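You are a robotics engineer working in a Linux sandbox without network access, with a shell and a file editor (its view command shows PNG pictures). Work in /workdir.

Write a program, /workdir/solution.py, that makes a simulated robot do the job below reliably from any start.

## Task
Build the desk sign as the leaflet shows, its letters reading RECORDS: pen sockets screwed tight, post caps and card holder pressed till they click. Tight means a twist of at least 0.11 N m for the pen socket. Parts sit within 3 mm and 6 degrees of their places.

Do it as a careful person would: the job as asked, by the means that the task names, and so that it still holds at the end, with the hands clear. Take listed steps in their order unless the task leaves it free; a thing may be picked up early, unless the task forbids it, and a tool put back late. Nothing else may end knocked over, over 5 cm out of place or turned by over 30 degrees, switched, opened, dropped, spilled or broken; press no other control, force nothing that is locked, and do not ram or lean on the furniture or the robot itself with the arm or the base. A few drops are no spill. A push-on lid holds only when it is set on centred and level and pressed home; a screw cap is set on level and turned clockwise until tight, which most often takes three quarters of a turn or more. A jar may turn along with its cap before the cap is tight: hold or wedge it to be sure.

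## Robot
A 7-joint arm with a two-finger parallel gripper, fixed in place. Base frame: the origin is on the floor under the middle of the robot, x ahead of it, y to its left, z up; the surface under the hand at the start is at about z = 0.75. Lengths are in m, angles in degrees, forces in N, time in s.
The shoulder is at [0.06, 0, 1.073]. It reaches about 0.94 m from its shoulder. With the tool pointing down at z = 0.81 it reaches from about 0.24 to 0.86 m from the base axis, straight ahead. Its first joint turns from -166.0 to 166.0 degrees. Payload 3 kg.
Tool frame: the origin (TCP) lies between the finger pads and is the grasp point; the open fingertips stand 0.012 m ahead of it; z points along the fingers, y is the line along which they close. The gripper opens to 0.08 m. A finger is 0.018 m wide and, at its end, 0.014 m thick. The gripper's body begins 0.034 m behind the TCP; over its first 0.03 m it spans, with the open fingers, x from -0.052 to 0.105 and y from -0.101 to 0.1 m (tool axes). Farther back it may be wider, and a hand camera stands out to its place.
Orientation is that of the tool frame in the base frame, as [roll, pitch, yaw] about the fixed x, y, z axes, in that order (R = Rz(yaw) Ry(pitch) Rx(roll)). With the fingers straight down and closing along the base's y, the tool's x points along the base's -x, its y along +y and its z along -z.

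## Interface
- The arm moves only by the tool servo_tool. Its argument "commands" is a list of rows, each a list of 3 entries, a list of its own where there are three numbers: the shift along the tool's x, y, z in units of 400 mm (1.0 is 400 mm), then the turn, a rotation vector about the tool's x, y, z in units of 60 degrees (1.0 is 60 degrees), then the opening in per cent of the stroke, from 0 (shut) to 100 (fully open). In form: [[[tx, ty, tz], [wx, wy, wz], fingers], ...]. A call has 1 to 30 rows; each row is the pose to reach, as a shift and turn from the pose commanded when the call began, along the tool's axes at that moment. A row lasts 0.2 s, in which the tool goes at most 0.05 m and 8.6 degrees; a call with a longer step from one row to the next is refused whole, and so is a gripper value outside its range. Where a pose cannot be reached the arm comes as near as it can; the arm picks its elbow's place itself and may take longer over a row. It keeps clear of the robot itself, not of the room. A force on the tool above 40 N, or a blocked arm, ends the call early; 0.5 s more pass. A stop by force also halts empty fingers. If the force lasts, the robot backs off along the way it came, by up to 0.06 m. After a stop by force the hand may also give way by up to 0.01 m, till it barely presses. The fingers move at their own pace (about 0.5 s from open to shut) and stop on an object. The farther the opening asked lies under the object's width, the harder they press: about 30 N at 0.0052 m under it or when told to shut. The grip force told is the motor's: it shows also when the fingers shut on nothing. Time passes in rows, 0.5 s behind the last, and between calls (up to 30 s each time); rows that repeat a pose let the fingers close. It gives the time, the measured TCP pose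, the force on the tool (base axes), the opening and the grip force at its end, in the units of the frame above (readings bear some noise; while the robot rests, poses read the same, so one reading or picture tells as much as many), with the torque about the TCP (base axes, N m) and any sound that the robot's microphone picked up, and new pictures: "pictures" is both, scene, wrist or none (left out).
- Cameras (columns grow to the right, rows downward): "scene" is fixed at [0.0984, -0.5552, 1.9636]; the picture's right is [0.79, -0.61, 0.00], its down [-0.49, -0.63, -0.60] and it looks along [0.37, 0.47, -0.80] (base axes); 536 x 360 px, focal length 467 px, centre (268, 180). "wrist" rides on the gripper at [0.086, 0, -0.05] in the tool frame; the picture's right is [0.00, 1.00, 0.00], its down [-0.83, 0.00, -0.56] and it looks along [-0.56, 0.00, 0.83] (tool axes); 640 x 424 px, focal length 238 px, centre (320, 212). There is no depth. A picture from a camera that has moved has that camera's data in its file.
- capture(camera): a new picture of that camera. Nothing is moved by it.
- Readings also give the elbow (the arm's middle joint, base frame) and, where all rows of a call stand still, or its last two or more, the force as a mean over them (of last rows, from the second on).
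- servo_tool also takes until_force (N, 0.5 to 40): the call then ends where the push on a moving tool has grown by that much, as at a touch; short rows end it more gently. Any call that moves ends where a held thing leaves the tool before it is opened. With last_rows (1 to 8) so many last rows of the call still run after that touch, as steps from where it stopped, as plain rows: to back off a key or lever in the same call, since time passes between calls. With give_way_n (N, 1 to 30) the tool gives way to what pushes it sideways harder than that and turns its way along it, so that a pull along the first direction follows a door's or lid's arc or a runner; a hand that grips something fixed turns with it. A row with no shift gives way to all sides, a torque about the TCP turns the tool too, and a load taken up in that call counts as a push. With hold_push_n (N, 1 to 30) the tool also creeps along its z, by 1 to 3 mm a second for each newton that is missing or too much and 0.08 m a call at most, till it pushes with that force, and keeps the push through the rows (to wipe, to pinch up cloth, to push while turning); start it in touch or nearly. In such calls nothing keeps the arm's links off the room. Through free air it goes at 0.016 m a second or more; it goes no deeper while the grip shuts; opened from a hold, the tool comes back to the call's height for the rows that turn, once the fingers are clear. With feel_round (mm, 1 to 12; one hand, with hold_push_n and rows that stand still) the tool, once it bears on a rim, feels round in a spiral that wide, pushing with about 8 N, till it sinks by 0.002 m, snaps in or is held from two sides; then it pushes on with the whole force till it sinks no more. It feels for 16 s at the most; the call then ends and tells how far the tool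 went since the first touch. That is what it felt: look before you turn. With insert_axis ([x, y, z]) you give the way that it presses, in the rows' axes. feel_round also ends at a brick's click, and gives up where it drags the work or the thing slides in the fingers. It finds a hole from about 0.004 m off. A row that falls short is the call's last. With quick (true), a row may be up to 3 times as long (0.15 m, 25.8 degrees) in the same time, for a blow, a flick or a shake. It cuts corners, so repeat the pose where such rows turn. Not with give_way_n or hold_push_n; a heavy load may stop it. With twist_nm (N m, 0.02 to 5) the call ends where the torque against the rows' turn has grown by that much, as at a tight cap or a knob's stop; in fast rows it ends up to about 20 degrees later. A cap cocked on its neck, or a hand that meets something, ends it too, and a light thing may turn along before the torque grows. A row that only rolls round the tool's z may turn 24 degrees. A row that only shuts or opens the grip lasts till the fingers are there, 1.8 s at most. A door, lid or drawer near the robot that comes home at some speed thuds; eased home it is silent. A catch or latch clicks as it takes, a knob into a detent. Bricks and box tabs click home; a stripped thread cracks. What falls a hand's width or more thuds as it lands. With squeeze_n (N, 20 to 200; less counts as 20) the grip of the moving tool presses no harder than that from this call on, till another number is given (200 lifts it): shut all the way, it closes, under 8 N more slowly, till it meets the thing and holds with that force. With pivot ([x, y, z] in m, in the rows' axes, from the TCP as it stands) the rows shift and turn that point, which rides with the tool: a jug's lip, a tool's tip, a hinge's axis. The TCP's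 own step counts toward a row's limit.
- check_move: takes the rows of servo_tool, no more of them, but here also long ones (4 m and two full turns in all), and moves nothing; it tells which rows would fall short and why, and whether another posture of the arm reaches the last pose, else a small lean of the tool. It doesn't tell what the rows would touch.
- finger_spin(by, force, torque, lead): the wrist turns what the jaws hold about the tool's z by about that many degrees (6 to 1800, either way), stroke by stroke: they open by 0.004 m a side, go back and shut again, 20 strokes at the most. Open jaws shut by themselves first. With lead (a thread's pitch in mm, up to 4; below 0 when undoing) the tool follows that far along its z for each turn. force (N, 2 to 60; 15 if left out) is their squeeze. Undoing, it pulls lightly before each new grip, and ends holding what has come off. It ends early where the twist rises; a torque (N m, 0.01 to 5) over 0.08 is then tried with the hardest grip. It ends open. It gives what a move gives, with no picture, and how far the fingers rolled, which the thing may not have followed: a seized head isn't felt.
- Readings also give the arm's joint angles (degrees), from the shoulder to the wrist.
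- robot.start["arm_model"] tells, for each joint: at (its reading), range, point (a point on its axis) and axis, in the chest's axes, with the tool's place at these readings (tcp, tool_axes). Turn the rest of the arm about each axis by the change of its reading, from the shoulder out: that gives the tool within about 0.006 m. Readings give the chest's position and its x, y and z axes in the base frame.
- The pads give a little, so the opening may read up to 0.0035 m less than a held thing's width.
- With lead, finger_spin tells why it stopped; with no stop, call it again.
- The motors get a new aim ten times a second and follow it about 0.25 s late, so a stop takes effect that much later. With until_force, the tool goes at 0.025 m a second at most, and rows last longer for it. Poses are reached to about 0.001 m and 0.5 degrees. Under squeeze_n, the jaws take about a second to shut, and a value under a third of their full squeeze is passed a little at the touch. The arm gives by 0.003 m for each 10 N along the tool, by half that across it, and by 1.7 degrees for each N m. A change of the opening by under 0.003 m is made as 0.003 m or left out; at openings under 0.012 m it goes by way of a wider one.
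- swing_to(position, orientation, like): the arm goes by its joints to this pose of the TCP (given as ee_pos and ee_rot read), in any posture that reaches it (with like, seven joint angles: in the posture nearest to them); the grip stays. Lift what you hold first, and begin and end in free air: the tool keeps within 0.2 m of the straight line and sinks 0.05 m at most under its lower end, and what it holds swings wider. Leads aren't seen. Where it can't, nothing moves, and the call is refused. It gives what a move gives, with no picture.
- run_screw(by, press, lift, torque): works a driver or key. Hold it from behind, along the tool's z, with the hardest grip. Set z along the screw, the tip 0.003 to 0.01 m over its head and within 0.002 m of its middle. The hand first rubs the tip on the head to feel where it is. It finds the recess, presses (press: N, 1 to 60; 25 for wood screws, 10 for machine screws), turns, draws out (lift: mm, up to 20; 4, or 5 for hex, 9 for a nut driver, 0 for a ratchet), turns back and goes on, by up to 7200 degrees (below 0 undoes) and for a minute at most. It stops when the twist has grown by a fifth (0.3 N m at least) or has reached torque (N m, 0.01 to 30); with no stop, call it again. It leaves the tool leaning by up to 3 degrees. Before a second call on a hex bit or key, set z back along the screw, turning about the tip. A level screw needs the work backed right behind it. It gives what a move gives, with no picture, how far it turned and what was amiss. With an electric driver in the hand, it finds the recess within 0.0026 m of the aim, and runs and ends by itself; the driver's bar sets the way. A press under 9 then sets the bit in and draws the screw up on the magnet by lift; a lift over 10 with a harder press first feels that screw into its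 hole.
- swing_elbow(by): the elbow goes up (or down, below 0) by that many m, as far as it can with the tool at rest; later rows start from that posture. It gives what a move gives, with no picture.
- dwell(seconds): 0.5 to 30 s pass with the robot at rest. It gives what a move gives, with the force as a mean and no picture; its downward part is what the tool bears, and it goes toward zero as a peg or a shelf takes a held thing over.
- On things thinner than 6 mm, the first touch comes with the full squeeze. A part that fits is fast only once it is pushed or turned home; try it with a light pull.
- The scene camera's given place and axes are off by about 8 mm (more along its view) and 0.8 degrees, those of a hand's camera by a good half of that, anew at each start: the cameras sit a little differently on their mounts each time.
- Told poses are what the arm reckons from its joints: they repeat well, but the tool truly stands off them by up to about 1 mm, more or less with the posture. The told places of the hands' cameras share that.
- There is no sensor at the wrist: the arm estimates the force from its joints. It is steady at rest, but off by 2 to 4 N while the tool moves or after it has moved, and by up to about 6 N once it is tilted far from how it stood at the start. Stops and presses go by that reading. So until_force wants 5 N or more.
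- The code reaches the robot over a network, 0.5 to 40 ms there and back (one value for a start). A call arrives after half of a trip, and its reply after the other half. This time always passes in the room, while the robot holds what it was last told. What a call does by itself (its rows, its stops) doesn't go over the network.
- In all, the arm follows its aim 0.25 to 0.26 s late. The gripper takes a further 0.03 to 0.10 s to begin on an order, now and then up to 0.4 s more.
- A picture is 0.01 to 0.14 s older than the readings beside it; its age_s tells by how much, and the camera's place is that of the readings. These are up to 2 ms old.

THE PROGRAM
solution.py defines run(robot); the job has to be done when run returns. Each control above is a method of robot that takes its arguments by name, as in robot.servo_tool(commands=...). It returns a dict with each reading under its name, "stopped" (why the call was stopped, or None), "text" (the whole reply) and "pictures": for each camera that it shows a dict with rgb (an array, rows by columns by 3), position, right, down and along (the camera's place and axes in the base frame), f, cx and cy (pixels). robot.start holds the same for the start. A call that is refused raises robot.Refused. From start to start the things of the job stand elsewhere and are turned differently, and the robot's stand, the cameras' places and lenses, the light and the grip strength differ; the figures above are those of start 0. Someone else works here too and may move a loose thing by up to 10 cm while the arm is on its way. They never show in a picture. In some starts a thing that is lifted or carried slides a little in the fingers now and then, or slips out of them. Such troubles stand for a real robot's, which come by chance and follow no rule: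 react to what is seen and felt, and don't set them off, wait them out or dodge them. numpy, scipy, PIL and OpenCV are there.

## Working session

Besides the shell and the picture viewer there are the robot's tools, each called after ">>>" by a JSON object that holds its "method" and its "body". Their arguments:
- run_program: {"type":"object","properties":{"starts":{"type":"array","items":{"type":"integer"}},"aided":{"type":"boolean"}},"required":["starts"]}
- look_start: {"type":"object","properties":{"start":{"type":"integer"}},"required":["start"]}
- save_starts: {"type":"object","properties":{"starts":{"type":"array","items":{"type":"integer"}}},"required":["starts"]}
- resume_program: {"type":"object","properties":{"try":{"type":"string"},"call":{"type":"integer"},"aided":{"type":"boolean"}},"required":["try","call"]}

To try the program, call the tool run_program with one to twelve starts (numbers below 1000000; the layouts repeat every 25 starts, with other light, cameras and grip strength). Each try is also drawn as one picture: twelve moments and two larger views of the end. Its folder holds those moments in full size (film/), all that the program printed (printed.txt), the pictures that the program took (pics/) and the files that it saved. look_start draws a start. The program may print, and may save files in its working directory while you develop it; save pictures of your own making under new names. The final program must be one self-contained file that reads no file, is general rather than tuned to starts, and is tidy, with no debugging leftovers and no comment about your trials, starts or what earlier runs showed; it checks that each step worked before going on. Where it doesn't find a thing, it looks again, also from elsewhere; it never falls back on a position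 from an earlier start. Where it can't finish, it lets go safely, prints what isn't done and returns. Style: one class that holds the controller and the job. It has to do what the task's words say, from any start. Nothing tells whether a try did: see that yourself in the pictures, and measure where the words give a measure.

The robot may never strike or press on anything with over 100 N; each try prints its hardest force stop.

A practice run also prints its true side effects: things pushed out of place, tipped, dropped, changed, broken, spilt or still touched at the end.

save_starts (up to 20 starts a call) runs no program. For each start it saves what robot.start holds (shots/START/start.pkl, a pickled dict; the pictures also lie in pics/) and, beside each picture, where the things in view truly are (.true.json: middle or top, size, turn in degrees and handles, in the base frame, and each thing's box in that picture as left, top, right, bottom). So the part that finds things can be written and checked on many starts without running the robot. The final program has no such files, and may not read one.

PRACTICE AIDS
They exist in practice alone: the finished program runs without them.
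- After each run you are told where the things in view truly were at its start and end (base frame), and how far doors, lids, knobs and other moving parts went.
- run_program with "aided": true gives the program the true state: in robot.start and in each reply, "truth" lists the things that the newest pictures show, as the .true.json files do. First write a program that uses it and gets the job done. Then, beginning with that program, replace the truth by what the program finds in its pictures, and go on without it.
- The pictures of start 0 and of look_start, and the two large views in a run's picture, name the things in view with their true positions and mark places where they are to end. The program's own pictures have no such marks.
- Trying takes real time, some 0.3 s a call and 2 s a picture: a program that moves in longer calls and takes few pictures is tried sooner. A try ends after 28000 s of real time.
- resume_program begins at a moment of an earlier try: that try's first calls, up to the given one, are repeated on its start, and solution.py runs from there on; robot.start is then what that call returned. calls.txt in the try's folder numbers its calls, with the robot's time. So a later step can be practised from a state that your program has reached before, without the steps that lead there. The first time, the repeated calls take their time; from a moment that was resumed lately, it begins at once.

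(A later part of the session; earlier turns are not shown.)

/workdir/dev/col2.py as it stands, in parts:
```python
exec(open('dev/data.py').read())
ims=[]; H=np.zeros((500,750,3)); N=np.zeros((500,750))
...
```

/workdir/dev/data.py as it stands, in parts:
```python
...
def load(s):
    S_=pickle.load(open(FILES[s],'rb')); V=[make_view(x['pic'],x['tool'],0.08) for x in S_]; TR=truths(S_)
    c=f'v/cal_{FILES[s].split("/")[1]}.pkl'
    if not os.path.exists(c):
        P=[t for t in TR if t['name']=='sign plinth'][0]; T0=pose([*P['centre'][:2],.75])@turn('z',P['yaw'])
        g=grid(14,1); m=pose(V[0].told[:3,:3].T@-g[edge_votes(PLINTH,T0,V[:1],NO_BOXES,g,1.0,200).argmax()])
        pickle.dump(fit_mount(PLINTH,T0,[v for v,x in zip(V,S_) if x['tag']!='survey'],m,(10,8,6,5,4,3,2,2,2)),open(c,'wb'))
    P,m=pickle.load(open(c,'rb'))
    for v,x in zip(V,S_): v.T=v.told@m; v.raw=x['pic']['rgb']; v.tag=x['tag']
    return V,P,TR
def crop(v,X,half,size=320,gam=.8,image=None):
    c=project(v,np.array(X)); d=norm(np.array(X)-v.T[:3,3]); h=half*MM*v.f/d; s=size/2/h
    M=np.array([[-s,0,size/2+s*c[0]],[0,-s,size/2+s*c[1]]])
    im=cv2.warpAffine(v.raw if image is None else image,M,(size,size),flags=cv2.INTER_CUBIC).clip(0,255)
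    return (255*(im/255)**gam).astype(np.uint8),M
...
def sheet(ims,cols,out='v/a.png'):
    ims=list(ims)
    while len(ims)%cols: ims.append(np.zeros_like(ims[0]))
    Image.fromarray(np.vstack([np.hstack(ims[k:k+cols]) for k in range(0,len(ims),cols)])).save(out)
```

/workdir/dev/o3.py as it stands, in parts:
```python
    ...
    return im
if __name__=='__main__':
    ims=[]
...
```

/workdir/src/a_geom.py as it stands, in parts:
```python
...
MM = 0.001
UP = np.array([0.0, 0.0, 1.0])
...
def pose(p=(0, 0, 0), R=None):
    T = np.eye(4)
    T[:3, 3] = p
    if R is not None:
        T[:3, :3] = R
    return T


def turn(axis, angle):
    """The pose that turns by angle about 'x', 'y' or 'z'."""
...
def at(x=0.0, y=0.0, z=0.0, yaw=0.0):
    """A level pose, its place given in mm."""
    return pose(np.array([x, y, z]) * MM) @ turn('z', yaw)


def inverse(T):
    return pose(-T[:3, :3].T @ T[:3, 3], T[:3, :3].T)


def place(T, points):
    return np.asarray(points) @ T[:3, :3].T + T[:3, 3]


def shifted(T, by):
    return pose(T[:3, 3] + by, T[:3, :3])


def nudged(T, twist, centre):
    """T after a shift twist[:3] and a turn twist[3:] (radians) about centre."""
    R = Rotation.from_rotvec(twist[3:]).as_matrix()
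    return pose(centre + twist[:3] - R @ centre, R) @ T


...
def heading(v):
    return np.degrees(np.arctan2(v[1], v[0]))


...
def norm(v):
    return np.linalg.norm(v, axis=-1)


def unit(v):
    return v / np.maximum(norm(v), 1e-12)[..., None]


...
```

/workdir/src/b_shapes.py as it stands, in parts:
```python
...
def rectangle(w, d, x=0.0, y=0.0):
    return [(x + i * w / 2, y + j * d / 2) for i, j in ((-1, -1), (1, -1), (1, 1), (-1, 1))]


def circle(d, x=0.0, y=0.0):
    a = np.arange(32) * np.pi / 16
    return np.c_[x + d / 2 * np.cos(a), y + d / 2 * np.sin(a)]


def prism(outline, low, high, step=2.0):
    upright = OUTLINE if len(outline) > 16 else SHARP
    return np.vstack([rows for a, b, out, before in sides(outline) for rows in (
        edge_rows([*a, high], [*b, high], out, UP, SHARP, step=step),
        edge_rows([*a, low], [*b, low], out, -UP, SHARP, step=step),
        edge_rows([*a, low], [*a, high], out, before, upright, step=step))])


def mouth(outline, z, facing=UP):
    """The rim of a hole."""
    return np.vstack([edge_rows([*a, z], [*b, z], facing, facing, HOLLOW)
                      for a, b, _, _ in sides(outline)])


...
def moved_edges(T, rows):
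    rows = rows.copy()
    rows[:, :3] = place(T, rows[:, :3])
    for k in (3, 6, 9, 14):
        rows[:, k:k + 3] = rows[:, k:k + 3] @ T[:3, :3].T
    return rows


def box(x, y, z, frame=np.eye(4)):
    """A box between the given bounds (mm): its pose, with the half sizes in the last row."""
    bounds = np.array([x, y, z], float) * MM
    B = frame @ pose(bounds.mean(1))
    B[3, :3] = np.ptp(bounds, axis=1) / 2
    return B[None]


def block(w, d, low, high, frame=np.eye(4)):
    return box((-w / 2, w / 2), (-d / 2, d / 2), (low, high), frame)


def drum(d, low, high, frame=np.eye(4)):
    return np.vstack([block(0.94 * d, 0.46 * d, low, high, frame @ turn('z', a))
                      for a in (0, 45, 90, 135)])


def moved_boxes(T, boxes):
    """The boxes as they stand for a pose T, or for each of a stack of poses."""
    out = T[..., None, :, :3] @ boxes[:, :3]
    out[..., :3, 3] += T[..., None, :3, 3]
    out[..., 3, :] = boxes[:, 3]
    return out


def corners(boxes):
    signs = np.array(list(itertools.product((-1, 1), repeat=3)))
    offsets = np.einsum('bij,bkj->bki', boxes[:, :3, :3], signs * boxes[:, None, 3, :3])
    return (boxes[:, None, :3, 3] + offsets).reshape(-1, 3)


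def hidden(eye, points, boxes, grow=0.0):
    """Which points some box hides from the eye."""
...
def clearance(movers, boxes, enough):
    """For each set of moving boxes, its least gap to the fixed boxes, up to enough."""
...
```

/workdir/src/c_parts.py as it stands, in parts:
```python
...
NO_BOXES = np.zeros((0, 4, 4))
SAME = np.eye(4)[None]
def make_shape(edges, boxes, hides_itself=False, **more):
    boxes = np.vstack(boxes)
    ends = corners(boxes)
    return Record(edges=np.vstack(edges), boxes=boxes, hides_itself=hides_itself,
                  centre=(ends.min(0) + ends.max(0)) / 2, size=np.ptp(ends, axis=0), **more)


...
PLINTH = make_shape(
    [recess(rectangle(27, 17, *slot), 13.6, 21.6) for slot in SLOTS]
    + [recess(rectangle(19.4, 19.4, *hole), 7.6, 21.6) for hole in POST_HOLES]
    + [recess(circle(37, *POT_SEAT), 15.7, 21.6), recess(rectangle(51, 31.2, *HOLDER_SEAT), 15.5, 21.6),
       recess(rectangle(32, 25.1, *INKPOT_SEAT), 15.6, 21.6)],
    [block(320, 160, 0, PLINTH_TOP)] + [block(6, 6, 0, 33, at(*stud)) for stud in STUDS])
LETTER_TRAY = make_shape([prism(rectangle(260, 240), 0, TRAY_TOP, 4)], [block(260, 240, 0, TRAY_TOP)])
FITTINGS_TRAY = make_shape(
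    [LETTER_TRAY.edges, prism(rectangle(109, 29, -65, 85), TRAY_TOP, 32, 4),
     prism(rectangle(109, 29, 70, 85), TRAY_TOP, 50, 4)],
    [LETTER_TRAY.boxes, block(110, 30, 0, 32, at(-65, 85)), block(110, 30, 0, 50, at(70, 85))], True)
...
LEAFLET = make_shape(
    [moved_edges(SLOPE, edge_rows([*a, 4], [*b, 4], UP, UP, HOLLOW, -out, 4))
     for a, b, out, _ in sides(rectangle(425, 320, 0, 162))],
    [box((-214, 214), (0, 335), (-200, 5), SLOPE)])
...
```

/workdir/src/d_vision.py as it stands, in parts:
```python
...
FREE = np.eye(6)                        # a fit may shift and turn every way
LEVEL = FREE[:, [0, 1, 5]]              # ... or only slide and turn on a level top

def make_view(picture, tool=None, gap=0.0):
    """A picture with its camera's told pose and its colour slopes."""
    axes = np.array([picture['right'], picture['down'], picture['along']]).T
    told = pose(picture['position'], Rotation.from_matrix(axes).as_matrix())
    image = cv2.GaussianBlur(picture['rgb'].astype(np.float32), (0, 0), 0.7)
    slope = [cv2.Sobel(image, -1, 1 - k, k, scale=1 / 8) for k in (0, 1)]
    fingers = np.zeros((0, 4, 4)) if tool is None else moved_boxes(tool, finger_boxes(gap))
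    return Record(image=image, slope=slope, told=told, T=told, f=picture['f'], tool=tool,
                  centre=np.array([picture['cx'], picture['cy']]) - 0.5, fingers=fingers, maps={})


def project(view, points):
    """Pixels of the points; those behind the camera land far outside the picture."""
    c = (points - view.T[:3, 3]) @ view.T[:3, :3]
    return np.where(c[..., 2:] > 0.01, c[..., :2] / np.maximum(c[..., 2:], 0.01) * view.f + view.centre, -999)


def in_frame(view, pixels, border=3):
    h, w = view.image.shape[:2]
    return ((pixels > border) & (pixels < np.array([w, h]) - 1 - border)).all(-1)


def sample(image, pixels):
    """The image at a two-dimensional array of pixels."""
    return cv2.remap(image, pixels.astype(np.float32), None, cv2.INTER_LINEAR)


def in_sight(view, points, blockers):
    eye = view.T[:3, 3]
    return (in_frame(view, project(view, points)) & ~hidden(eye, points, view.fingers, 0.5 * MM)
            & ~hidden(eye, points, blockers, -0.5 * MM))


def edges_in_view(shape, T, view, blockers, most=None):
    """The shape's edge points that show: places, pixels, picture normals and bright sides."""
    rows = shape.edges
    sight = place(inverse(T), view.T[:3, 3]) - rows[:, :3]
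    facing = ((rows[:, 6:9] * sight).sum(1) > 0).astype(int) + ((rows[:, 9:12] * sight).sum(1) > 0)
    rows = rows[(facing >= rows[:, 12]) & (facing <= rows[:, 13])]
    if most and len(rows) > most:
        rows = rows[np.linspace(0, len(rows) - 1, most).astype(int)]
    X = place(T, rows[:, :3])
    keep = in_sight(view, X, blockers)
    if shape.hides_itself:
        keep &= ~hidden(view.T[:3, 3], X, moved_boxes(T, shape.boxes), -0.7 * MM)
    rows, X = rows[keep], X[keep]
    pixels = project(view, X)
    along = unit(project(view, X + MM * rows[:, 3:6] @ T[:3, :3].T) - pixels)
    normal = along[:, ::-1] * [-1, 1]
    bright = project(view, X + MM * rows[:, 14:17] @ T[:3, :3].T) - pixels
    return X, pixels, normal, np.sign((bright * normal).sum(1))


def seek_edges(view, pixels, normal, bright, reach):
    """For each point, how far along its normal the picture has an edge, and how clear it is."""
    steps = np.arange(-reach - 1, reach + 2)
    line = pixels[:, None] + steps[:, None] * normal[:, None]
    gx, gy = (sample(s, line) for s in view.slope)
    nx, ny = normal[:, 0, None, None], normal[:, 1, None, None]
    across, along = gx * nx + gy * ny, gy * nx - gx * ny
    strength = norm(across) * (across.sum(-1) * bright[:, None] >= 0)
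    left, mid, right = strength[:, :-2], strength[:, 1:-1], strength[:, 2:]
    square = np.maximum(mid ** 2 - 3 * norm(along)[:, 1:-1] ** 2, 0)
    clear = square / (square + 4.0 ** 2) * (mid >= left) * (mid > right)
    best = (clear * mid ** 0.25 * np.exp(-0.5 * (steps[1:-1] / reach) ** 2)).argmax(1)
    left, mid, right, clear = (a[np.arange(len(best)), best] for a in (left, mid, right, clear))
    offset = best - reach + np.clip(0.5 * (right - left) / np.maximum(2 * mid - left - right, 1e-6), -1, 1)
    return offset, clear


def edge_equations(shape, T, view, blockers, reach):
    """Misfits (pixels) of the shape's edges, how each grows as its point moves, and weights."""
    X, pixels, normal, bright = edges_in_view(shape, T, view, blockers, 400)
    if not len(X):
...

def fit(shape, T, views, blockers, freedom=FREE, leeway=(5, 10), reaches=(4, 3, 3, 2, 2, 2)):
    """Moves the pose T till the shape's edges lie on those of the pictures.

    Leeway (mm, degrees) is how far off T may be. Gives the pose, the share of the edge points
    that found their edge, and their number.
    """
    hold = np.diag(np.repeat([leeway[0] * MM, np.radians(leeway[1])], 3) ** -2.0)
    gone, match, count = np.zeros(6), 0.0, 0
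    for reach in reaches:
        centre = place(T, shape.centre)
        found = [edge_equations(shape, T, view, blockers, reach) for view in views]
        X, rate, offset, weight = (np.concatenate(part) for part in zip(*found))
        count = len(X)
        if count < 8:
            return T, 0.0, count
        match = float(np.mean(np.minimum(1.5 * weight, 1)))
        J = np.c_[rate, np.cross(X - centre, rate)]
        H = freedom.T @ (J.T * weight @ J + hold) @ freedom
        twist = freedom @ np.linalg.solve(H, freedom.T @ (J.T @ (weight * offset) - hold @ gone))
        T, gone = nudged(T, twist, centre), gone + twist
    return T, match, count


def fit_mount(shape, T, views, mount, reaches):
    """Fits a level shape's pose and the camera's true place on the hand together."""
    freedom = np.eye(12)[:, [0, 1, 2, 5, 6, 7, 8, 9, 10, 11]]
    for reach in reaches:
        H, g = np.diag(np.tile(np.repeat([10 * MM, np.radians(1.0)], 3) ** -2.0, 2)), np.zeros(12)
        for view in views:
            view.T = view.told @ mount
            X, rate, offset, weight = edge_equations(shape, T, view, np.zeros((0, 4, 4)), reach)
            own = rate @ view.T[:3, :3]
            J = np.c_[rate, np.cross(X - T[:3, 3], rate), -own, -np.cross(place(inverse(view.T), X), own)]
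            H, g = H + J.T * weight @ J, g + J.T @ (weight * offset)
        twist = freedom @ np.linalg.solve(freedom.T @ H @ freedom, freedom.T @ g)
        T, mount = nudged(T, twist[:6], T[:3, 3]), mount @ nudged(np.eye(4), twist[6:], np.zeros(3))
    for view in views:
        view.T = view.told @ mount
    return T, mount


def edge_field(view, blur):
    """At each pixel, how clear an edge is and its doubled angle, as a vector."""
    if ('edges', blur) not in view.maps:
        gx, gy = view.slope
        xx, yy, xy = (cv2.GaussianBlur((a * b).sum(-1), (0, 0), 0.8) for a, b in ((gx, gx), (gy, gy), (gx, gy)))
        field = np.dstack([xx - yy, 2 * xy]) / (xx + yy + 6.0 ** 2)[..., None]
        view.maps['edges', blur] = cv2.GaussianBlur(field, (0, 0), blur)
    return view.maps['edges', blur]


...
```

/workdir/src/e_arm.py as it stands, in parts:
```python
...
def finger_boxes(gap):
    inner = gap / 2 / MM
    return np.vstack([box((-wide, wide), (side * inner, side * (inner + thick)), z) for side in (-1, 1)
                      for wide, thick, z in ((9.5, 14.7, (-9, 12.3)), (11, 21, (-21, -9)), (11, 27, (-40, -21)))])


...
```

View /workdir/v/a.png

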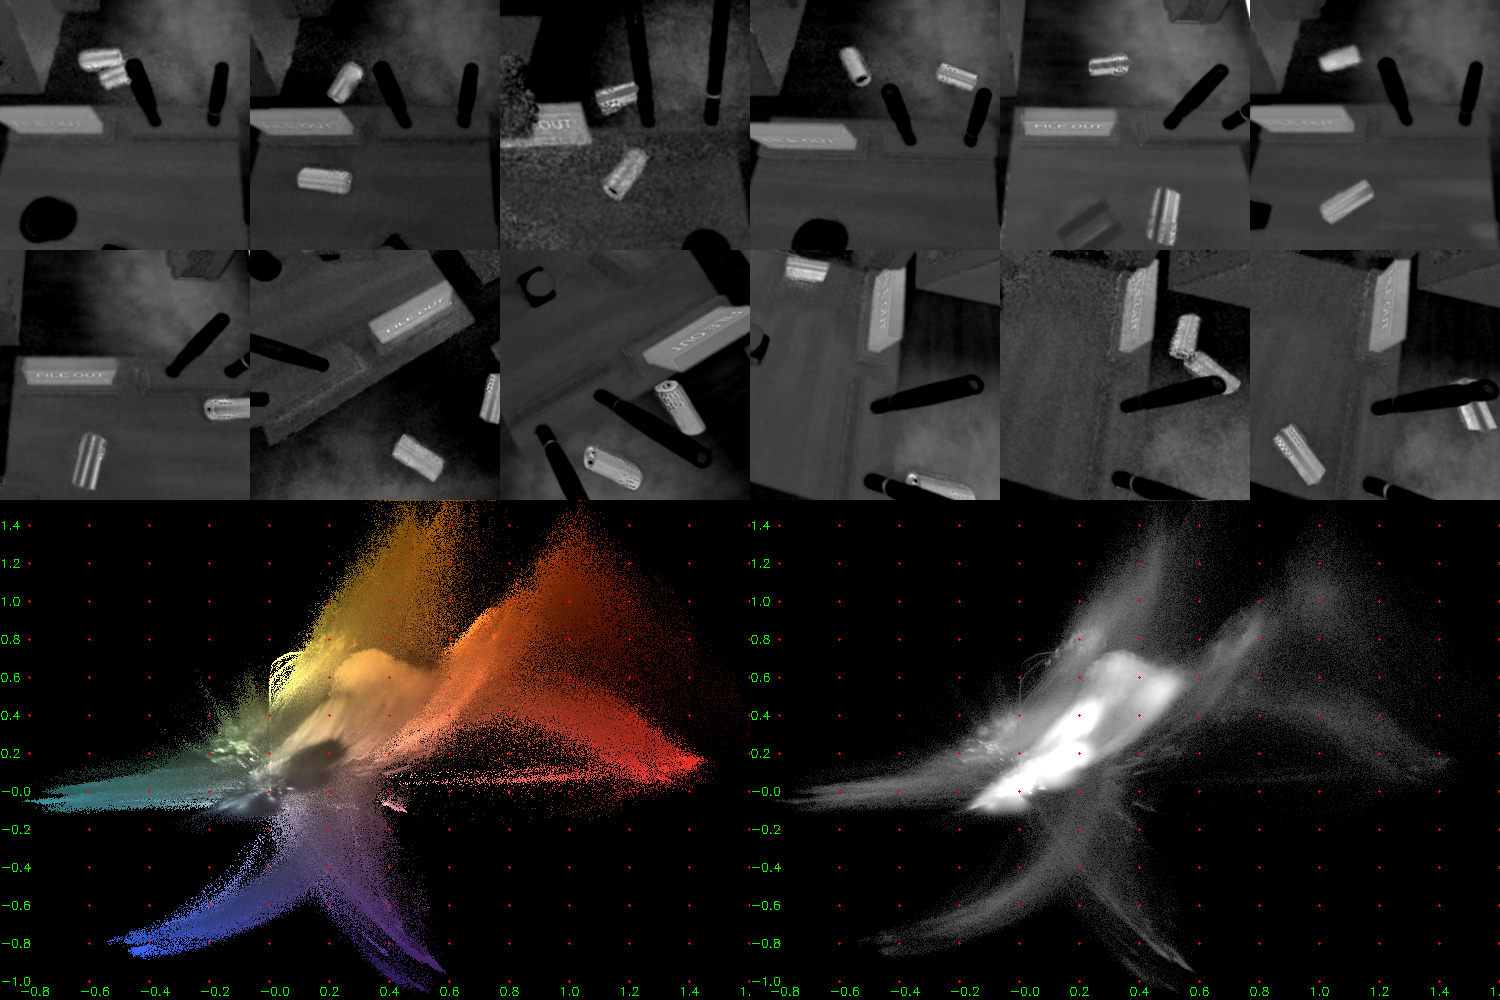

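```bash
cd /workdir; cat >> src/c_parts.py <<'E'


def spins(step):
    return np.array([turn('z', angle) for angle in range(0, 360, step)])


def with_flip(poses, height):
    """The poses, and the same with the part end over end."""
    return np.vstack([poses, poses @ at(z=height) @ turn('x', 180)])


def jaw_faces(width, breadth, low, high, heights, frame=np.eye(4), cost=0.0):
    """Two faces to grip, width apart along the frame's y; the heights are where on them."""
    return Record(width=width * MM, breadth=breadth, low=low, high=high, heights=heights, frame=frame, cost=cost)


def make_part(name, count, colour, edges, boxes, twins, faces, alike=None, hides_itself=False, **more):
    """Twins are the turns that leave a part the same; alike are those that keep its outline."""
    more = {'stands': True, 'fill': 0.75, 'press': 0, 'squeeze': 200, **more}
    return make_shape(edges, boxes, hides_itself, name=name, count=count, colour=colour, twins=twins,
                      alike=twins if alike is None else alike, faces=faces, cache={}, **more)


ACROSS = turn('z', 90)
POST_SECTION = [(-9, -9), (9, -9), (9, -3), (3, -3), (3, 3), (9, 3), (9, 9), (-9, 9)]
HOLDER_SECTION = [(-15, 0), (15, 0), (15, 34), (7, 34), (7, 12), (-7, 12), (-7, 34), (-15, 34)]

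SOCKET = make_part(
    'pen socket', 2, 'brass', [prism(circle(21), 0, 44)], [drum(22, 0, 44)], spins(15),
    [jaw_faces(21, 8, 0, 44, (8, 15, 22, 29, 36)),
     jaw_faces(44, 16, -8, 8, (0,), at(z=22) @ turn('x', 90), 1.5)], with_flip(spins(15), 44))
POST = make_part(
    'post', 2, 'steel', [prism(POST_SECTION, 0, 88, 3)],
    [box((-9, 3), (-9, 9), (0, 88)), box((-9, 9), (-9, -3), (0, 88)), box((-9, 9), (3, 9), (0, 88))],
    with_flip(SAME, 88), [jaw_faces(18, 18, 0, 88, (10, 27, 44, 61, 78)),
                          jaw_faces(18, 18, 0, 88, (10, 27, 44, 61, 78), ACROSS, 0.3)], hides_itself=True, fill=0.2)
PLATE = make_part(
    'name plate', 1, 'teal', [prism(rectangle(172, 5), 0, 60, 4)], [block(172, 5, 0, 60)], SAME,
    [jaw_faces(5, 172, 0, 60, (10, 30, 48))], with_flip(spins(180), 60), stands=False, fill=0.4)
CAP = make_part(
    'post cap', 2, 'brass', [prism(rectangle(25, 25), 0, 14), mouth(rectangle(19, 19), 0, -UP)],
    [block(25, 25, 0, 14)], spins(90), [jaw_faces(25, 25, 0, 14, (7,))], press=1)
HOLDER = make_part(
    'card holder', 1, 'grey', [moved_edges(ACROSS @ turn('x', 90), prism(HOLDER_SECTION, -25, 25))],
    [block(50, 30, 0, 12), box((-25, 25), (-15, -7), (0, 34)), box((-25, 25), (7, 15), (0, 34))], spins(180),
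    [jaw_faces(30, 50, 0, 34, (10, 17, 24)), jaw_faces(50, 30, 0, 34, (10, 17), ACROSS, 2.0)],
    hides_itself=True, press=1)
INKPOT = make_part(
    'inkpot', 1, 'violet', [prism(rectangle(29.2, 22.2), 0, 38), prism(circle(21), 38, 54)],
    [block(30, 23, 0, 38), drum(21, 38, 54)], spins(180),
    [jaw_faces(23, 28, 0, 37, (12, 20, 28)), jaw_faces(30, 21, 0, 37, (12, 20, 28), ACROSS, 0.3)],
    hides_itself=True, fill=0.3)
POT = make_part(
    'clip pot', 1, 'orange', [prism(circle(36), 0, 34), mouth(circle(31), 34)], [drum(36, 0, 34)], spins(15),
    [jaw_faces(36, 8, 0, 34, (10, 17, 24))])
PACK = make_part(
    'card pack', 1, 'mint', [prism(rectangle(88, 12), 0, 52, 3)], [block(88, 12, 0, 52)], SAME,
    [jaw_faces(12, 88, 0, 52, (10, 26, 42))], with_flip(spins(180), 52), squeeze=20)
LETTER = make_part(
    'letter', 7, 'ivory', [prism(rectangle(25.8, 15.8), 0, 44)], [block(26, 16, 0, 44)], SAME,
    [jaw_faces(16, 26, 0, 44, (7, 14, 22, 30, 37)), jaw_faces(26, 16, 0, 44, (7, 14, 22, 30, 37), ACROSS, 0.3)],
    with_flip(spins(180), 44))
RED_PEN, BLUE_PEN = (make_part(
    f'{colour} pen', 1, colour, [prism(circle(11), 0, 132, 3)], [drum(11, 0, 132)], spins(15),
    [jaw_faces(11, 8, 0, 132, (66, 92, 118))], with_flip(spins(15), 132), stands=False) for colour in ('red', 'blue'))
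PARTS = [PLATE, PACK, RED_PEN, BLUE_PEN, POST, INKPOT, POT, SOCKET, CAP, HOLDER, LETTER]

# Where the trays have seats for parts: the tray, the part and its pose in the tray.
BERTHS = ([(0, LETTER, at(x, -85, 8)) for x in (-90, -30, 30, 90)] + [(0, LETTER, at(x, -20, 8)) for x in (-60, 0, 60)]
          + [(0, POST, at(x, 48, 8, yaw)) for x in (-95, -40) for yaw in (0, 90, 180, 270)]
          + [(0, PLATE, at(0, 100, 8)), (1, PACK, at(-65, 85, 18))]
          + [(1, pen, at(x, 85, 18)) for x in (39, 99) for pen in (RED_PEN, BLUE_PEN)])
E
python3 - <<'E'
s=open('src/d_vision.py').read()
a=s.index('def make_view'); b=s.index('def project')
s=s[:a]+'''def make_view(picture, tool=None, gap=0.0):
    """A picture, as brightness and two hues, with its camera's told pose."""
    axes = np.array([picture['right'], picture['down'], picture['along']]).T
    told = pose(picture['position'], Rotation.from_matrix(axes).as_matrix())
    rgb = cv2.GaussianBlur(picture['rgb'].astype(np.float32), (0, 0), 0.7)
    hues = -np.diff(np.log(rgb + 20), axis=2)
    fingers = NO_BOXES if tool is None else moved_boxes(tool, finger_boxes(gap))
    return Record(rgb=picture['rgb'], image=np.dstack([1.7 * rgb.mean(2), 90 * hues]), told=told, T=told, tool=tool,
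                  f=picture['f'], centre=np.array([picture['cx'], picture['cy']]) - 0.5, fingers=fingers,
                  gains=np.ones(3), maps={})


'''+s[b:]
a=s.index('def edges_in_view'); b=s.index('def fit(')
s=s[:a]+'''def edges_in_view(shape, T, view, blockers, most=None):
    """The shape's edge points that show, with their pixels and normals in the picture.

    Bright is the side of the normal on which an edge is brighter, where that is known, and
    inward the side on which the shape lies, where the edge is part of its outline.
    """
    rows = shape.edges
    sight = place(inverse(T), view.T[:3, 3]) - rows[:, :3]
    facing = ((rows[:, 6:9] * sight).sum(1) > 0).astype(int) + ((rows[:, 9:12] * sight).sum(1) > 0)
    keep = np.flatnonzero((facing >= rows[:, 12]) & (facing <= rows[:, 13]))
    if most and len(keep) > most:
        keep = keep[np.linspace(0, len(keep) - 1, most).astype(int)]
    X, whole = place(T, rows[keep, :3]), len(keep)
    shows = in_sight(view, X, blockers)
    if shape.hides_itself:
        shows &= ~hidden(view.T[:3, 3], X, moved_boxes(T, shape.boxes), -0.7 * MM)
    rows, facing, X = rows[keep[shows]], facing[keep[shows]], X[shows]
    steps = np.array([0 * X, rows[:, 3:6], rows[:, 14:17], -rows[:, 6:9] - rows[:, 9:12]])
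    pixels, along, bright, inward = project(view, X + MM * steps @ T[:3, :3].T)
    normal = unit(along - pixels)[:, ::-1] * [-1, 1]
    bright, inward = (np.sign(((side - pixels) * normal).sum(1)) for side in (bright, inward))
    return Record(X=X, pixels=pixels, normal=normal, bright=bright, inward=inward * (facing == 1),
                  share=len(X) / max(whole, 1))


def seek_edges(view, edges, reach):
    """For each point, how far along its normal the picture has an edge, and how clear it is."""
    steps = np.arange(-reach - 2, reach + 3)
    line = edges.pixels[:, None] + steps[:, None] * edges.normal[:, None]
    aside = edges.normal[:, None, ::-1] * [1, -1]
    before, on, after = (sample(view.image, line + k * aside) for k in (-1, 0, 1))
    profile = (before + on + after) / 3
    across, along = (profile[:, 2:] - profile[:, :-2]) / 2, (after - before)[:, 2:-2] / 2
    strength = norm(across) * (across[..., 0] * edges.bright[:, None] >= 0)
    left, mid, right = strength[:, :-2], strength[:, 1:-1], strength[:, 2:]
    square = np.maximum(mid ** 2 - 3 * norm(along) ** 2, 0)
    clear = square / (square + 4.0 ** 2) * (mid >= left) * (mid > right)
    best = (clear * mid ** 0.25 * np.exp(-0.5 * (steps[2:-2] / reach) ** 2)).argmax(1)
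    left, mid, right, clear = (a[np.arange(len(best)), best] for a in (left, mid, right, clear))
    offset = best - reach + np.clip(0.5 * (right - left) / np.maximum(2 * mid - left - right, 1e-6), -1, 1)
    return offset, clear


def edge_equations(shape, T, view, blockers, reach):
    """Misfits (pixels) of the shape's edges, how each grows as its point moves, and weights."""
    edges = edges_in_view(shape, T, view, blockers, 400)
    if not len(edges.X):
        return edges.X, edges.X, np.zeros(0), np.zeros(0)
    offset, clear = seek_edges(view, edges, reach)
    c = place(inverse(view.T), edges.X)
    rate = view.f / c[:, 2:] * np.c_[edges.normal, -(edges.normal * c[:, :2]).sum(1) / c[:, 2]]
    return edges.X, rate @ view.T[:3, :3].T, offset, clear / (1 + (offset / (0.35 * reach)) ** 2)


'''+s[b:]
s=s.replace('np.zeros((0, 4, 4)), reach)','NO_BOXES, reach)')
a=s.index('def edge_field')
s=s[:a]+'''def ramp(x, low, high):
    return np.clip((x - low) / (high - low), 0, 1)


WOOD = np.array([170.0, 138.0, 94.0])   # the colours are scaled so that the trays have this one
PAINTS = {                              # of log(red / green), log(green / blue) and brightness
    'brass': lambda a, b, y: ramp(b - 1.5 * a, 0.22, 0.42) * ramp(b, 0.35, 0.55) * ramp(a, -0.1, -0.02),
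    'orange': lambda a, b, y: ramp(a, 0.52, 0.68) * ramp(b / np.maximum(a, 0.1), 0.4, 0.55),
    'red': lambda a, b, y: ramp(a - b, 0.2, 0.5),
    'violet': lambda a, b, y: ramp(a - 2 * b, 0.15, 0.45) * ramp(a + 0.1 * b, 0.02, 0.12) * ramp(b, 0.12, 0),
    'blue': lambda a, b, y: ramp(b, -0.2, -0.4) * ramp(a, 0.15, 0.02),
    'teal': lambda a, b, y: ramp(a, -0.08, -0.22) * ramp(b, -0.3, -0.15),
    'mint': lambda a, b, y: ramp(b - a, 0.15, 0.25) * ramp(a, 0.02, -0.05) * ramp(b, 0.04, 0.12),
    'ivory': lambda a, b, y: ramp(a + b, 0.45, 0.3) * ramp(b, -0.06, 0.03) * ramp(a, -0.12, -0.05) * ramp(y, 55, 85),
    'grey': lambda a, b, y: ramp(a + b, 0.35, 0.18) * ramp(a + b, -0.45, -0.3) * ramp(y, 40, 65),
    'steel': lambda a, b, y: ramp(a + b, 0.45, 0.25) * ramp(a + b, -0.5, -0.3) * ramp(y, 50, 80)}


def paint(view, colour):
    """At each pixel, how like the colour it is, from 0 to 255."""
    if colour not in view.maps:
        rgb = cv2.GaussianBlur(view.rgb.astype(np.float32), (0, 0), 0.8) * view.gains.astype(np.float32)
        a, b = -np.diff(np.log(rgb + 8), axis=2).transpose(2, 0, 1)
        like = (255 * PAINTS[colour](a, b, rgb.mean(2))).astype(np.uint8)
        view.maps[colour] = cv2.morphologyEx(like, cv2.MORPH_CLOSE, np.ones((5, 5), np.uint8))
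    return view.maps[colour]


def edge_field(view):
    """At each pixel, how clear an edge is and its doubled angle, as a vector."""
    if 'edges' not in view.maps:
        gx, gy = (cv2.Sobel(view.image, -1, 1 - k, k, scale=1 / 8) for k in (0, 1))
        xx, yy, xy = (cv2.GaussianBlur((a * b).sum(-1), (0, 0), 0.8) for a, b in ((gx, gx), (gy, gy), (gx, gy)))
        field = np.dstack([xx - yy, 2 * xy]) / (xx + yy + 7.0 ** 2)[..., None]
        view.maps['edges'] = cv2.GaussianBlur(field, (0, 0), 0.8)
    return view.maps['edges']


def votes(shape, T, views, blockers, shifts, most=70):
    """For each shift of T, how well the shape's edges and its colour meet those of the pictures."""
    total, count = np.zeros(len(shifts)), 0.2 * most
    for view in views:
        edges = edges_in_view(shape, T, view, blockers, most)
        if len(edges.X):
            rate = (project(view, edges.X + MM * np.eye(3)[:, None]) - edges.pixels) / MM
            pixels, (u, v) = edges.pixels + np.tensordot(shifts, rate, 1), edges.normal.T
            total += sample(edge_field(view), pixels).reshape(len(shifts), -1) @ np.c_[u * u - v * v, 2 * u * v].ravel()
            count += len(edges.X)
            if hasattr(shape, 'colour'):
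                like, step = paint(view, shape.colour), 2.5 * edges.normal
                total += (sample(like, pixels + step) / 255 - sample(like, pixels - step) / 255) @ edges.inward
    return total / count


def grid(half, step, heights=(0,)):
    """Shifts up to half (mm) either way, at some heights."""
    line = np.arange(-int(half / step), int(half / step) + 1) * step
    return np.array(list(itertools.product(line, line, heights))) * MM


def best_start(shape, poses, views, blockers, shifts, most=70):
    """The one of the poses, shifted, that the pictures vote for, and its vote."""
    tallies = np.array([votes(shape, T, views, blockers, shifts, most) for T in poses])
    k, j = np.unravel_index(tallies.argmax(), tallies.shape)
    return shifted(poses[k], shifts[j]), tallies[k, j]
'''
open('src/d_vision.py','w').write(s)
E
cat > src/f_find.py <<'E'

# ---------------------------------------------------------------- finding the parts

def make_thing(kind, T, score=1.0):
    return Record(kind=kind, T=T, score=score, label=None, home=False)


def middle(thing):
    return place(thing.T, thing.kind.centre)


def spun(T, centre, axis, angle):
    return nudged(T, np.r_[0, 0, 0, np.radians(angle) * np.asarray(axis)], centre)


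def set_down(kind, T, point):
    """The pose with the axes of T that has the part's underside over the point."""
    T = pose(R=T[:3, :3])
    low = corners(moved_boxes(T, kind.boxes))[:, 2].min()
    return shifted(T, point - [*place(T, kind.centre)[:2], low])


def rests(kind):
    """For each side that a part can lie on, its turns that look different."""
    if 'rests' not in kind.cache:
        groups, seen = [], np.zeros((0, 3, 3))
        for side in (np.eye(4), *(turn(axis, a) for axis in 'xy' for a in (90, -90)), turn('x', 180)):
            group = []
            for T in spins(10) @ side:
                if not (np.einsum('ij,nij->n', T[:3, :3], seen) > 2.98).any():
                    group.append(T)
                    seen = np.vstack([seen, (T @ kind.alike)[:, :3, :3]])
            groups += [group] * bool(group)
        kind.cache['rests'] = groups
    return kind.cache['rests']


def best_views(views, kind, T, blockers, count):
    """The nearest of the views that show most of a part."""
    centre = place(T, kind.centre)
    views = [view for view in views if in_frame(view, project(view, centre))]
    worth = [edges_in_view(kind, T, view, blockers, 40).share ** 2 / norm(view.T[:3, 3] - centre) for view in views]
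    return [views[k] for k in np.argsort(worth)[::-1][:count] if worth[k] > 0.2 * max(worth)]


def likeness(kind, T, views, blockers):
    """How much the pictures look like the part at that pose, from 0 to 1."""
    match, fill, halo = [], [], []
    for view in views:
        edges = edges_in_view(kind, T, view, blockers, 200)
        if len(edges.X):
            offset, clear = seek_edges(view, edges, 2)
            like, rim = paint(view, kind.colour), edges.inward != 0
            inner = project(view, 0.65 * edges.X + 0.35 * place(T, kind.centre))
            outer = edges.pixels - 4 * edges.inward[:, None] * edges.normal
            match.extend(np.minimum(1.5 * clear / (1 + (offset / 0.9) ** 2), 1))
            fill.extend(sample(like, inner[None])[0] / 255)
            halo.extend(sample(like, outer[None])[0][rim] / 255)
    if len(halo) < 12:
        return 0.0
    return np.mean(match) * min(np.mean(fill) / kind.fill, 1) * (1 - 0.7 * np.mean(halo))


def refined(kind, T, views, blockers, reaches=(3, 3, 2, 2)):
    """The part fitted to the views: level as it is, unless it plainly leans or stands at another height."""
    level = fit(kind, T, views, blockers, LEVEL, reaches=reaches)[0]
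    free = fit(kind, level, views, blockers, FREE, reaches=(3, 3, 3, 2, 2))[0]
    options = [make_thing(kind, U, likeness(kind, U, views, blockers)) for U in (level, free)]
    leans = np.degrees(norm((free[2, :3] - level[2, :3]))) > 4 or abs(middle(options[1]) - middle(options[0]))[2] > 3 * MM
    return options[int(leans and options[1].score > 1.08 * options[0].score)]


def colour_spots(kind, points, views, blockers):
    """The points, laid out as a grid, at which the views agree on a patch of the part's colour."""
    total, weight = np.zeros(points.shape[:2]), np.zeros(points.shape[:2]) + 3
    for view in views:
        pixels = project(view, points)
        shows = in_frame(view, pixels) & (norm(points - view.T[:3, 3]) < 0.5)
        if shows.any():
            shows[shows] = in_sight(view, points[shows], blockers)
            near = shows * norm(points - view.T[:3, 3]) ** -2.0
            total, weight = total + near * sample(paint(view, kind.colour), pixels) / 255, weight + near
    agreed = cv2.GaussianBlur(total / weight, (0, 0), 1.5) / kind.fill
    agreed -= cv2.GaussianBlur(agreed, (0, 0), 10)
    peaks = (agreed >= cv2.dilate(agreed, np.ones((7, 7)))) & (agreed > 0.15)
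    return points[peaks][np.argsort(-agreed[peaks])], np.sort(agreed[peaks])[::-1]


def guess_at(kind, spot, levels, views, blockers):
    """The likeliest poses of a part that rests near the spot on one of the levels."""
    views = best_views(views, kind, set_down(kind, np.eye(4), np.r_[spot[:2], max(levels)]), blockers, 4)
    shifts = grid(min(max(kind.size) / MM / 2, 14), 2, (np.array(levels) - levels[0]) / MM)
    starts = [best_start(kind, [set_down(kind, T, np.r_[spot[:2], levels[0]]) for T in group], views, blockers, shifts)
              for group in rests(kind)]
    top = max(vote for _, vote in starts)
    return [refined(kind, T, views, blockers) for T, vote in starts if vote > max(0.8 * top, 0.15)]


def overlap(a, b):
    """Whether two things would be in one another."""
    if norm(middle(a) - middle(b)) > (norm(a.kind.size) + norm(b.kind.size)) / 2:
        return False
    return clearance(moved_boxes(a.T, a.kind.boxes)[None], moved_boxes(b.T, b.kind.boxes), 0)[0] < -4 * MM
E
cat > dev/t1.py <<'E'
exec(open('dev/data.py').read())
def draw(sh,T,v,size=200,blockers=NO_BOXES,text='',half=None):
    im,M=crop(v,place(T,sh.centre),half or norm(sh.size)/MM*.6,size)
    for p in edges_in_view(sh,T,v,blockers).pixels: cv2.circle(im,tuple(np.round(M@[*p,1]).astype(int).tolist()),0 if size<250 else 1,(255,0,255),-1)
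    cv2.putText(im,text,(2,12),0,.42,(0,255,255)); return im
def scene(s):
    V,P,TR=load(s); V=[v for v in V if v.tag=='survey']; fx=[make_thing(PLINTH,P)]
    for kind,T,free in ((LETTER_TRAY,at(-325,15),LEVEL),(FITTINGS_TRAY,at(325,15),LEVEL),(LEAFLET,at(-10,152),LEVEL)):
        U,vote=best_start(kind,[P@T@turn('z',a) for a in np.arange(-15,15.1,1.5)],V,NO_BOXES,grid(36,3),60)
        U,m,n=fit(kind,U,V,NO_BOXES,free,reaches=(5,4,3,2,2)); fx.append(make_thing(kind,U,m))
    X=np.vstack([place(t.T,grid(100,20,(14,))) for t in fx[1:3]])
    c=np.vstack([sample(v.rgb,project(v,X)[None])[0][in_sight(v,X,NO_BOXES)] for v in V]); g=WOOD/np.median(c,0)
    for v in V: v.gains=g
    return V,P,TR,fx
def level_of(fx,X,grow=0):
    z=np.full(X.shape[:-1],fx[0].T[2,3])
    for t,h in zip(fx[:3],(22,14,14)):
        z=np.where((abs(place(inverse(t.T),X))[...,:2]<t.kind.size[:2]/2+grow).all(-1),np.maximum(z,t.T[2,3]+h*MM),z)
    return z
def find_all(V,P,fx,log=print):
    things=[]
    def world(): return np.vstack([moved_boxes(t.T,t.kind.boxes) for t in fx+things])
    def take(cands,least):
        for t in sorted(cands,key=lambda t:-t.score):
            if t.score>least and sum(o.kind is t.kind for o in things)<t.kind.count and not any(overlap(t,o) for o in things): things.append(t); t.ok=True
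    allc=[]; W=world(); c=[]
    for tray,kind,T in BERTHS:
        T=fx[1+tray].T@T; vs=best_views(V,kind,T,W,5); c.append(refined(kind,T,vs,W))
    take(c,.3); allc+=c
    x,y=np.meshgrid(np.arange(-530,500,4),np.arange(-340,330,4)); X=place(P,np.dstack([x,y,0*x])*MM); X[...,2]=level_of(fx,X)+7*MM
    W=world(); c=[]
    for kind in PARTS:
        left=kind.count-sum(o.kind is kind for o in things)
        if left:
            spots,val=colour_spots(kind,X,V,W)
            for p,a in list(zip(spots,val))[:left+4]:
                lv=sorted({float(level_of(fx,p,g)) for g in (-.015,0,.015)})
                for t in guess_at(kind,p,lv,V,W): t.val=a; c.append(t)
    take(c,.15); allc+=c
    return things,allc,world()
if __name__=='__main__':
    ims=[]
    for s in map(int,sys.argv[1:]):
        t0=time.time(); V,P,TR,fx=scene(s); t1=time.time()
        things,allc,W=find_all(V,P,fx)
        print(s,'fx',[(np.round((inverse(P)@t.T)[:2,3]*1000).tolist(),round(heading((inverse(P)@t.T)[:3,0])),round(t.score,2)) for t in fx[1:]],'time %.1f %.1f'%(t1-t0,time.time()-t1))
        print('  ',' '.join(f'{t.kind.name[-6:]}:{t.score:.2f}' for t in things),'| missing',[k.name for k in PARTS if sum(o.kind is k for o in things)<k.count])
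        print('   rejected',' '.join(f'{t.kind.name[-6:]}:{t.score:.2f}'+('*' if any(overlap(t,o) for o in things) else '') for t in sorted(allc,key=lambda t:-t.score) if not hasattr(t,'ok') and t.score>.1 and not any(overlap(t,o) and o.kind is t.kind for o in things)))
        for t in things:
            if hasattr(t,'val'): ims.append(draw(t.kind,t.T,best_views(V,t.kind,t.T,W,1)[0],150,text=f'{s} {t.kind.name[-6:]} {t.score:.2f}'))
    sheet(ims,10)
E
sed -i 's/edge_votes(PLINTH,T0,V\[:1\],NO_BOXES,g,1.0,200)/votes(PLINTH,T0,V[:1],NO_BOXES,g,200)/' dev/data.py; rm v/cal_*; python3 dev/t1.py 0 1 2 6 13 23
```

```text
0 fx [([-325.0, 14.0], 0, 0.63), ([325.0, 15.0], 0, 0.58), ([6.0, 155.0], 1, 0.73)] time 0.8 8.5
   letter:0.78 letter:0.78 d pack:0.78 letter:0.70 letter:0.63 letter:0.60 post:0.57 post:0.54  plate:0.49 ed pen:0.42 letter:0.75 st cap:0.74 st cap:0.67 holder:0.60 ip pot:0.58 socket:0.41 socket:0.40 inkpot:0.39 letter:0.28 | missing ['blue pen']
   rejected socket:0.39 letter:0.35* letter:0.35* st cap:0.34* ed pen:0.33 st cap:0.32 holder:0.31* st cap:0.30 st cap:0.29* socket:0.28* st cap:0.26* letter:0.26 letter:0.26* st cap:0.26* letter:0.25 holder:0.25* letter:0.24 letter:0.24* holder:0.24* ue pen:0.23* st cap:0.23* st cap:0.22* socket:0.20* socket:0.19* holder:0.19* letter:0.19 inkpot:0.18 st cap:0.18* holder:0.17 holder:0.17 holder:0.17* inkpot:0.17 holder:0.16 letter:0.16 inkpot:0.15 holder:0.14* letter:0.14 inkpot:0.13 ip pot:0.12 inkpot:0.11 holder:0.10 holder:0.10
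1 fx [([-325.0, 15.0], 0, 0.65), ([325.0, 14.0], 0, 0.61), ([-12.0, 156.0], 0, 0.75)] time 0.8 8.4
   d pack:0.84 letter:0.79 letter:0.74 letter:0.65 post:0.62 post:0.59 letter:0.58 ed pen:0.49  plate:0.43 st cap:0.81 st cap:0.81 ip pot:0.80 letter:0.74 inkpot:0.70 socket:0.70 letter:0.62 socket:0.60 holder:0.60 letter:0.38 | missing ['blue pen']
   rejected socket:0.43 ed pen:0.40 socket:0.34* st cap:0.32 socket:0.31* socket:0.31* letter:0.31* st cap:0.31* letter:0.30* st cap:0.30* letter:0.29 holder:0.29* letter:0.28* st cap:0.27 ue pen:0.26* inkpot:0.24 letter:0.23* inkpot:0.22 holder:0.20* st cap:0.20* letter:0.19 inkpot:0.19 holder:0.18* letter:0.17 holder:0.16* letter:0.16 holder:0.16* holder:0.15* holder:0.15* letter:0.14 inkpot:0.12 inkpot:0.11 holder:0.10*
2 fx [([-332.0, 8.0], 0, 0.72), ([319.0, -10.0], 3, 0.58), ([-19.0, 146.0], 0, 0.77)] time 0.8 7.4
    plate:0.89 d pack:0.89 letter:0.80 letter:0.76 letter:0.71 letter:0.67 post:0.62 ed pen:0.60 letter:0.56 letter:0.53 post:0.52 ue pen:0.40 letter:0.87 st cap:0.84 ip pot:0.77 st cap:0.77 inkpot:0.70 holder:0.69 socket:0.69 socket:0.63 | missing []
   rejected ed pen:0.54* socket:0.43* st cap:0.42* socket:0.37* letter:0.35* socket:0.33 letter:0.32* st cap:0.31* letter:0.31* st cap:0.29 st cap:0.29 st cap:0.28* letter:0.27* letter:0.26 inkpot:0.25 letter:0.24 st cap:0.24* socket:0.24* holder:0.23* inkpot:0.22 holder:0.20* holder:0.20* inkpot:0.19 letter:0.18 holder:0.18 letter:0.17 inkpot:0.17 holder:0.16* holder:0.15* inkpot:0.14 letter:0.14 holder:0.14 holder:0.14 holder:0.13 holder:0.12 holder:0.11
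6 fx [([-325.0, 15.0], 0, 0.72), ([328.0, -3.0], -1, 0.63), ([-12.0, 155.0], 0, 0.74)] time 0.8 8.7
   d pack:0.82  plate:0.80 letter:0.76 letter:0.72 letter:0.65 post:0.61 post:0.56 ed pen:0.49 letter:0.90 letter:0.84 st cap:0.83 letter:0.78 st cap:0.75 ip pot:0.71 holder:0.67 socket:0.64 socket:0.57 letter:0.40 inkpot:0.31 | missing ['blue pen']
   rejected socket:0.44 ed pen:0.43 st cap:0.37* st cap:0.31 st cap:0.31* st cap:0.30* letter:0.29* letter:0.29* ue pen:0.28* socket:0.28* letter:0.28 letter:0.27* st cap:0.27 letter:0.27* letter:0.26 holder:0.26* inkpot:0.25 holder:0.24* holder:0.24* holder:0.24* inkpot:0.23 socket:0.21* holder:0.20* inkpot:0.20 holder:0.20* socket:0.19* letter:0.19* holder:0.18* letter:0.17 holder:0.15* letter:0.14 inkpot:0.14 holder:0.14* holder:0.14* holder:0.13* inkpot:0.13 holder:0.13* letter:0.13 ip pot:0.12* ue pen:0.11
13 fx [([-325.0, 17.0], 0, 0.57), ([325.0, 13.0], 0, 0.62), ([-13.0, 156.0], 0, 0.55)] time 1.0 9.7
   d pack:0.81  plate:0.80 letter:0.78 letter:0.71 letter:0.69 post:0.68 post:0.64 letter:0.64 letter:0.57 ed pen:0.47 letter:0.82 ip pot:0.81 st cap:0.80 letter:0.76 st cap:0.72 holder:0.67 inkpot:0.62 socket:0.56 socket:0.53 | missing ['blue pen']
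   rejected ed pen:0.42 socket:0.40 st cap:0.40* letter:0.34* st cap:0.32* letter:0.30* ue pen:0.29* letter:0.29* letter:0.26* letter:0.26 st cap:0.25 socket:0.25* holder:0.24* socket:0.23* inkpot:0.23 inkpot:0.22 inkpot:0.21 holder:0.19* inkpot:0.18 inkpot:0.17 holder:0.17* holder:0.17 holder:0.16 holder:0.16* holder:0.16* holder:0.16* inkpot:0.16 holder:0.15* holder:0.13 letter:0.12 letter:0.11
23 fx [([-325.0, 15.0], 0, 0.65), ([324.0, 15.0], 0, 0.57), ([-13.0, 155.0], 0, 0.68)] time 0.9 9.8
   d pack:0.73 letter:0.73 letter:0.70 post:0.70 letter:0.70 letter:0.60 ed pen:0.54 post:0.46  plate:0.33 letter:0.87 letter:0.87 letter:0.85 ip pot:0.75 st cap:0.74 st cap:0.73 holder:0.62 inkpot:0.62 socket:0.57 socket:0.51 ue pen:0.21 | missing []
   rejected st cap:0.36* st cap:0.36* socket:0.35 st cap:0.33* st cap:0.31 ed pen:0.31 socket:0.27* letter:0.25* letter:0.23* ue pen:0.23* socket:0.22* letter:0.21 inkpot:0.20 socket:0.20* inkpot:0.20 inkpot:0.19 inkpot:0.19 holder:0.18* inkpot:0.18 holder:0.17* letter:0.17 holder:0.17* holder:0.16* holder:0.16* holder:0.15* holder:0.15* inkpot:0.14 letter:0.14 holder:0.13 holder:0.12 holder:0.12* letter:0.11
```

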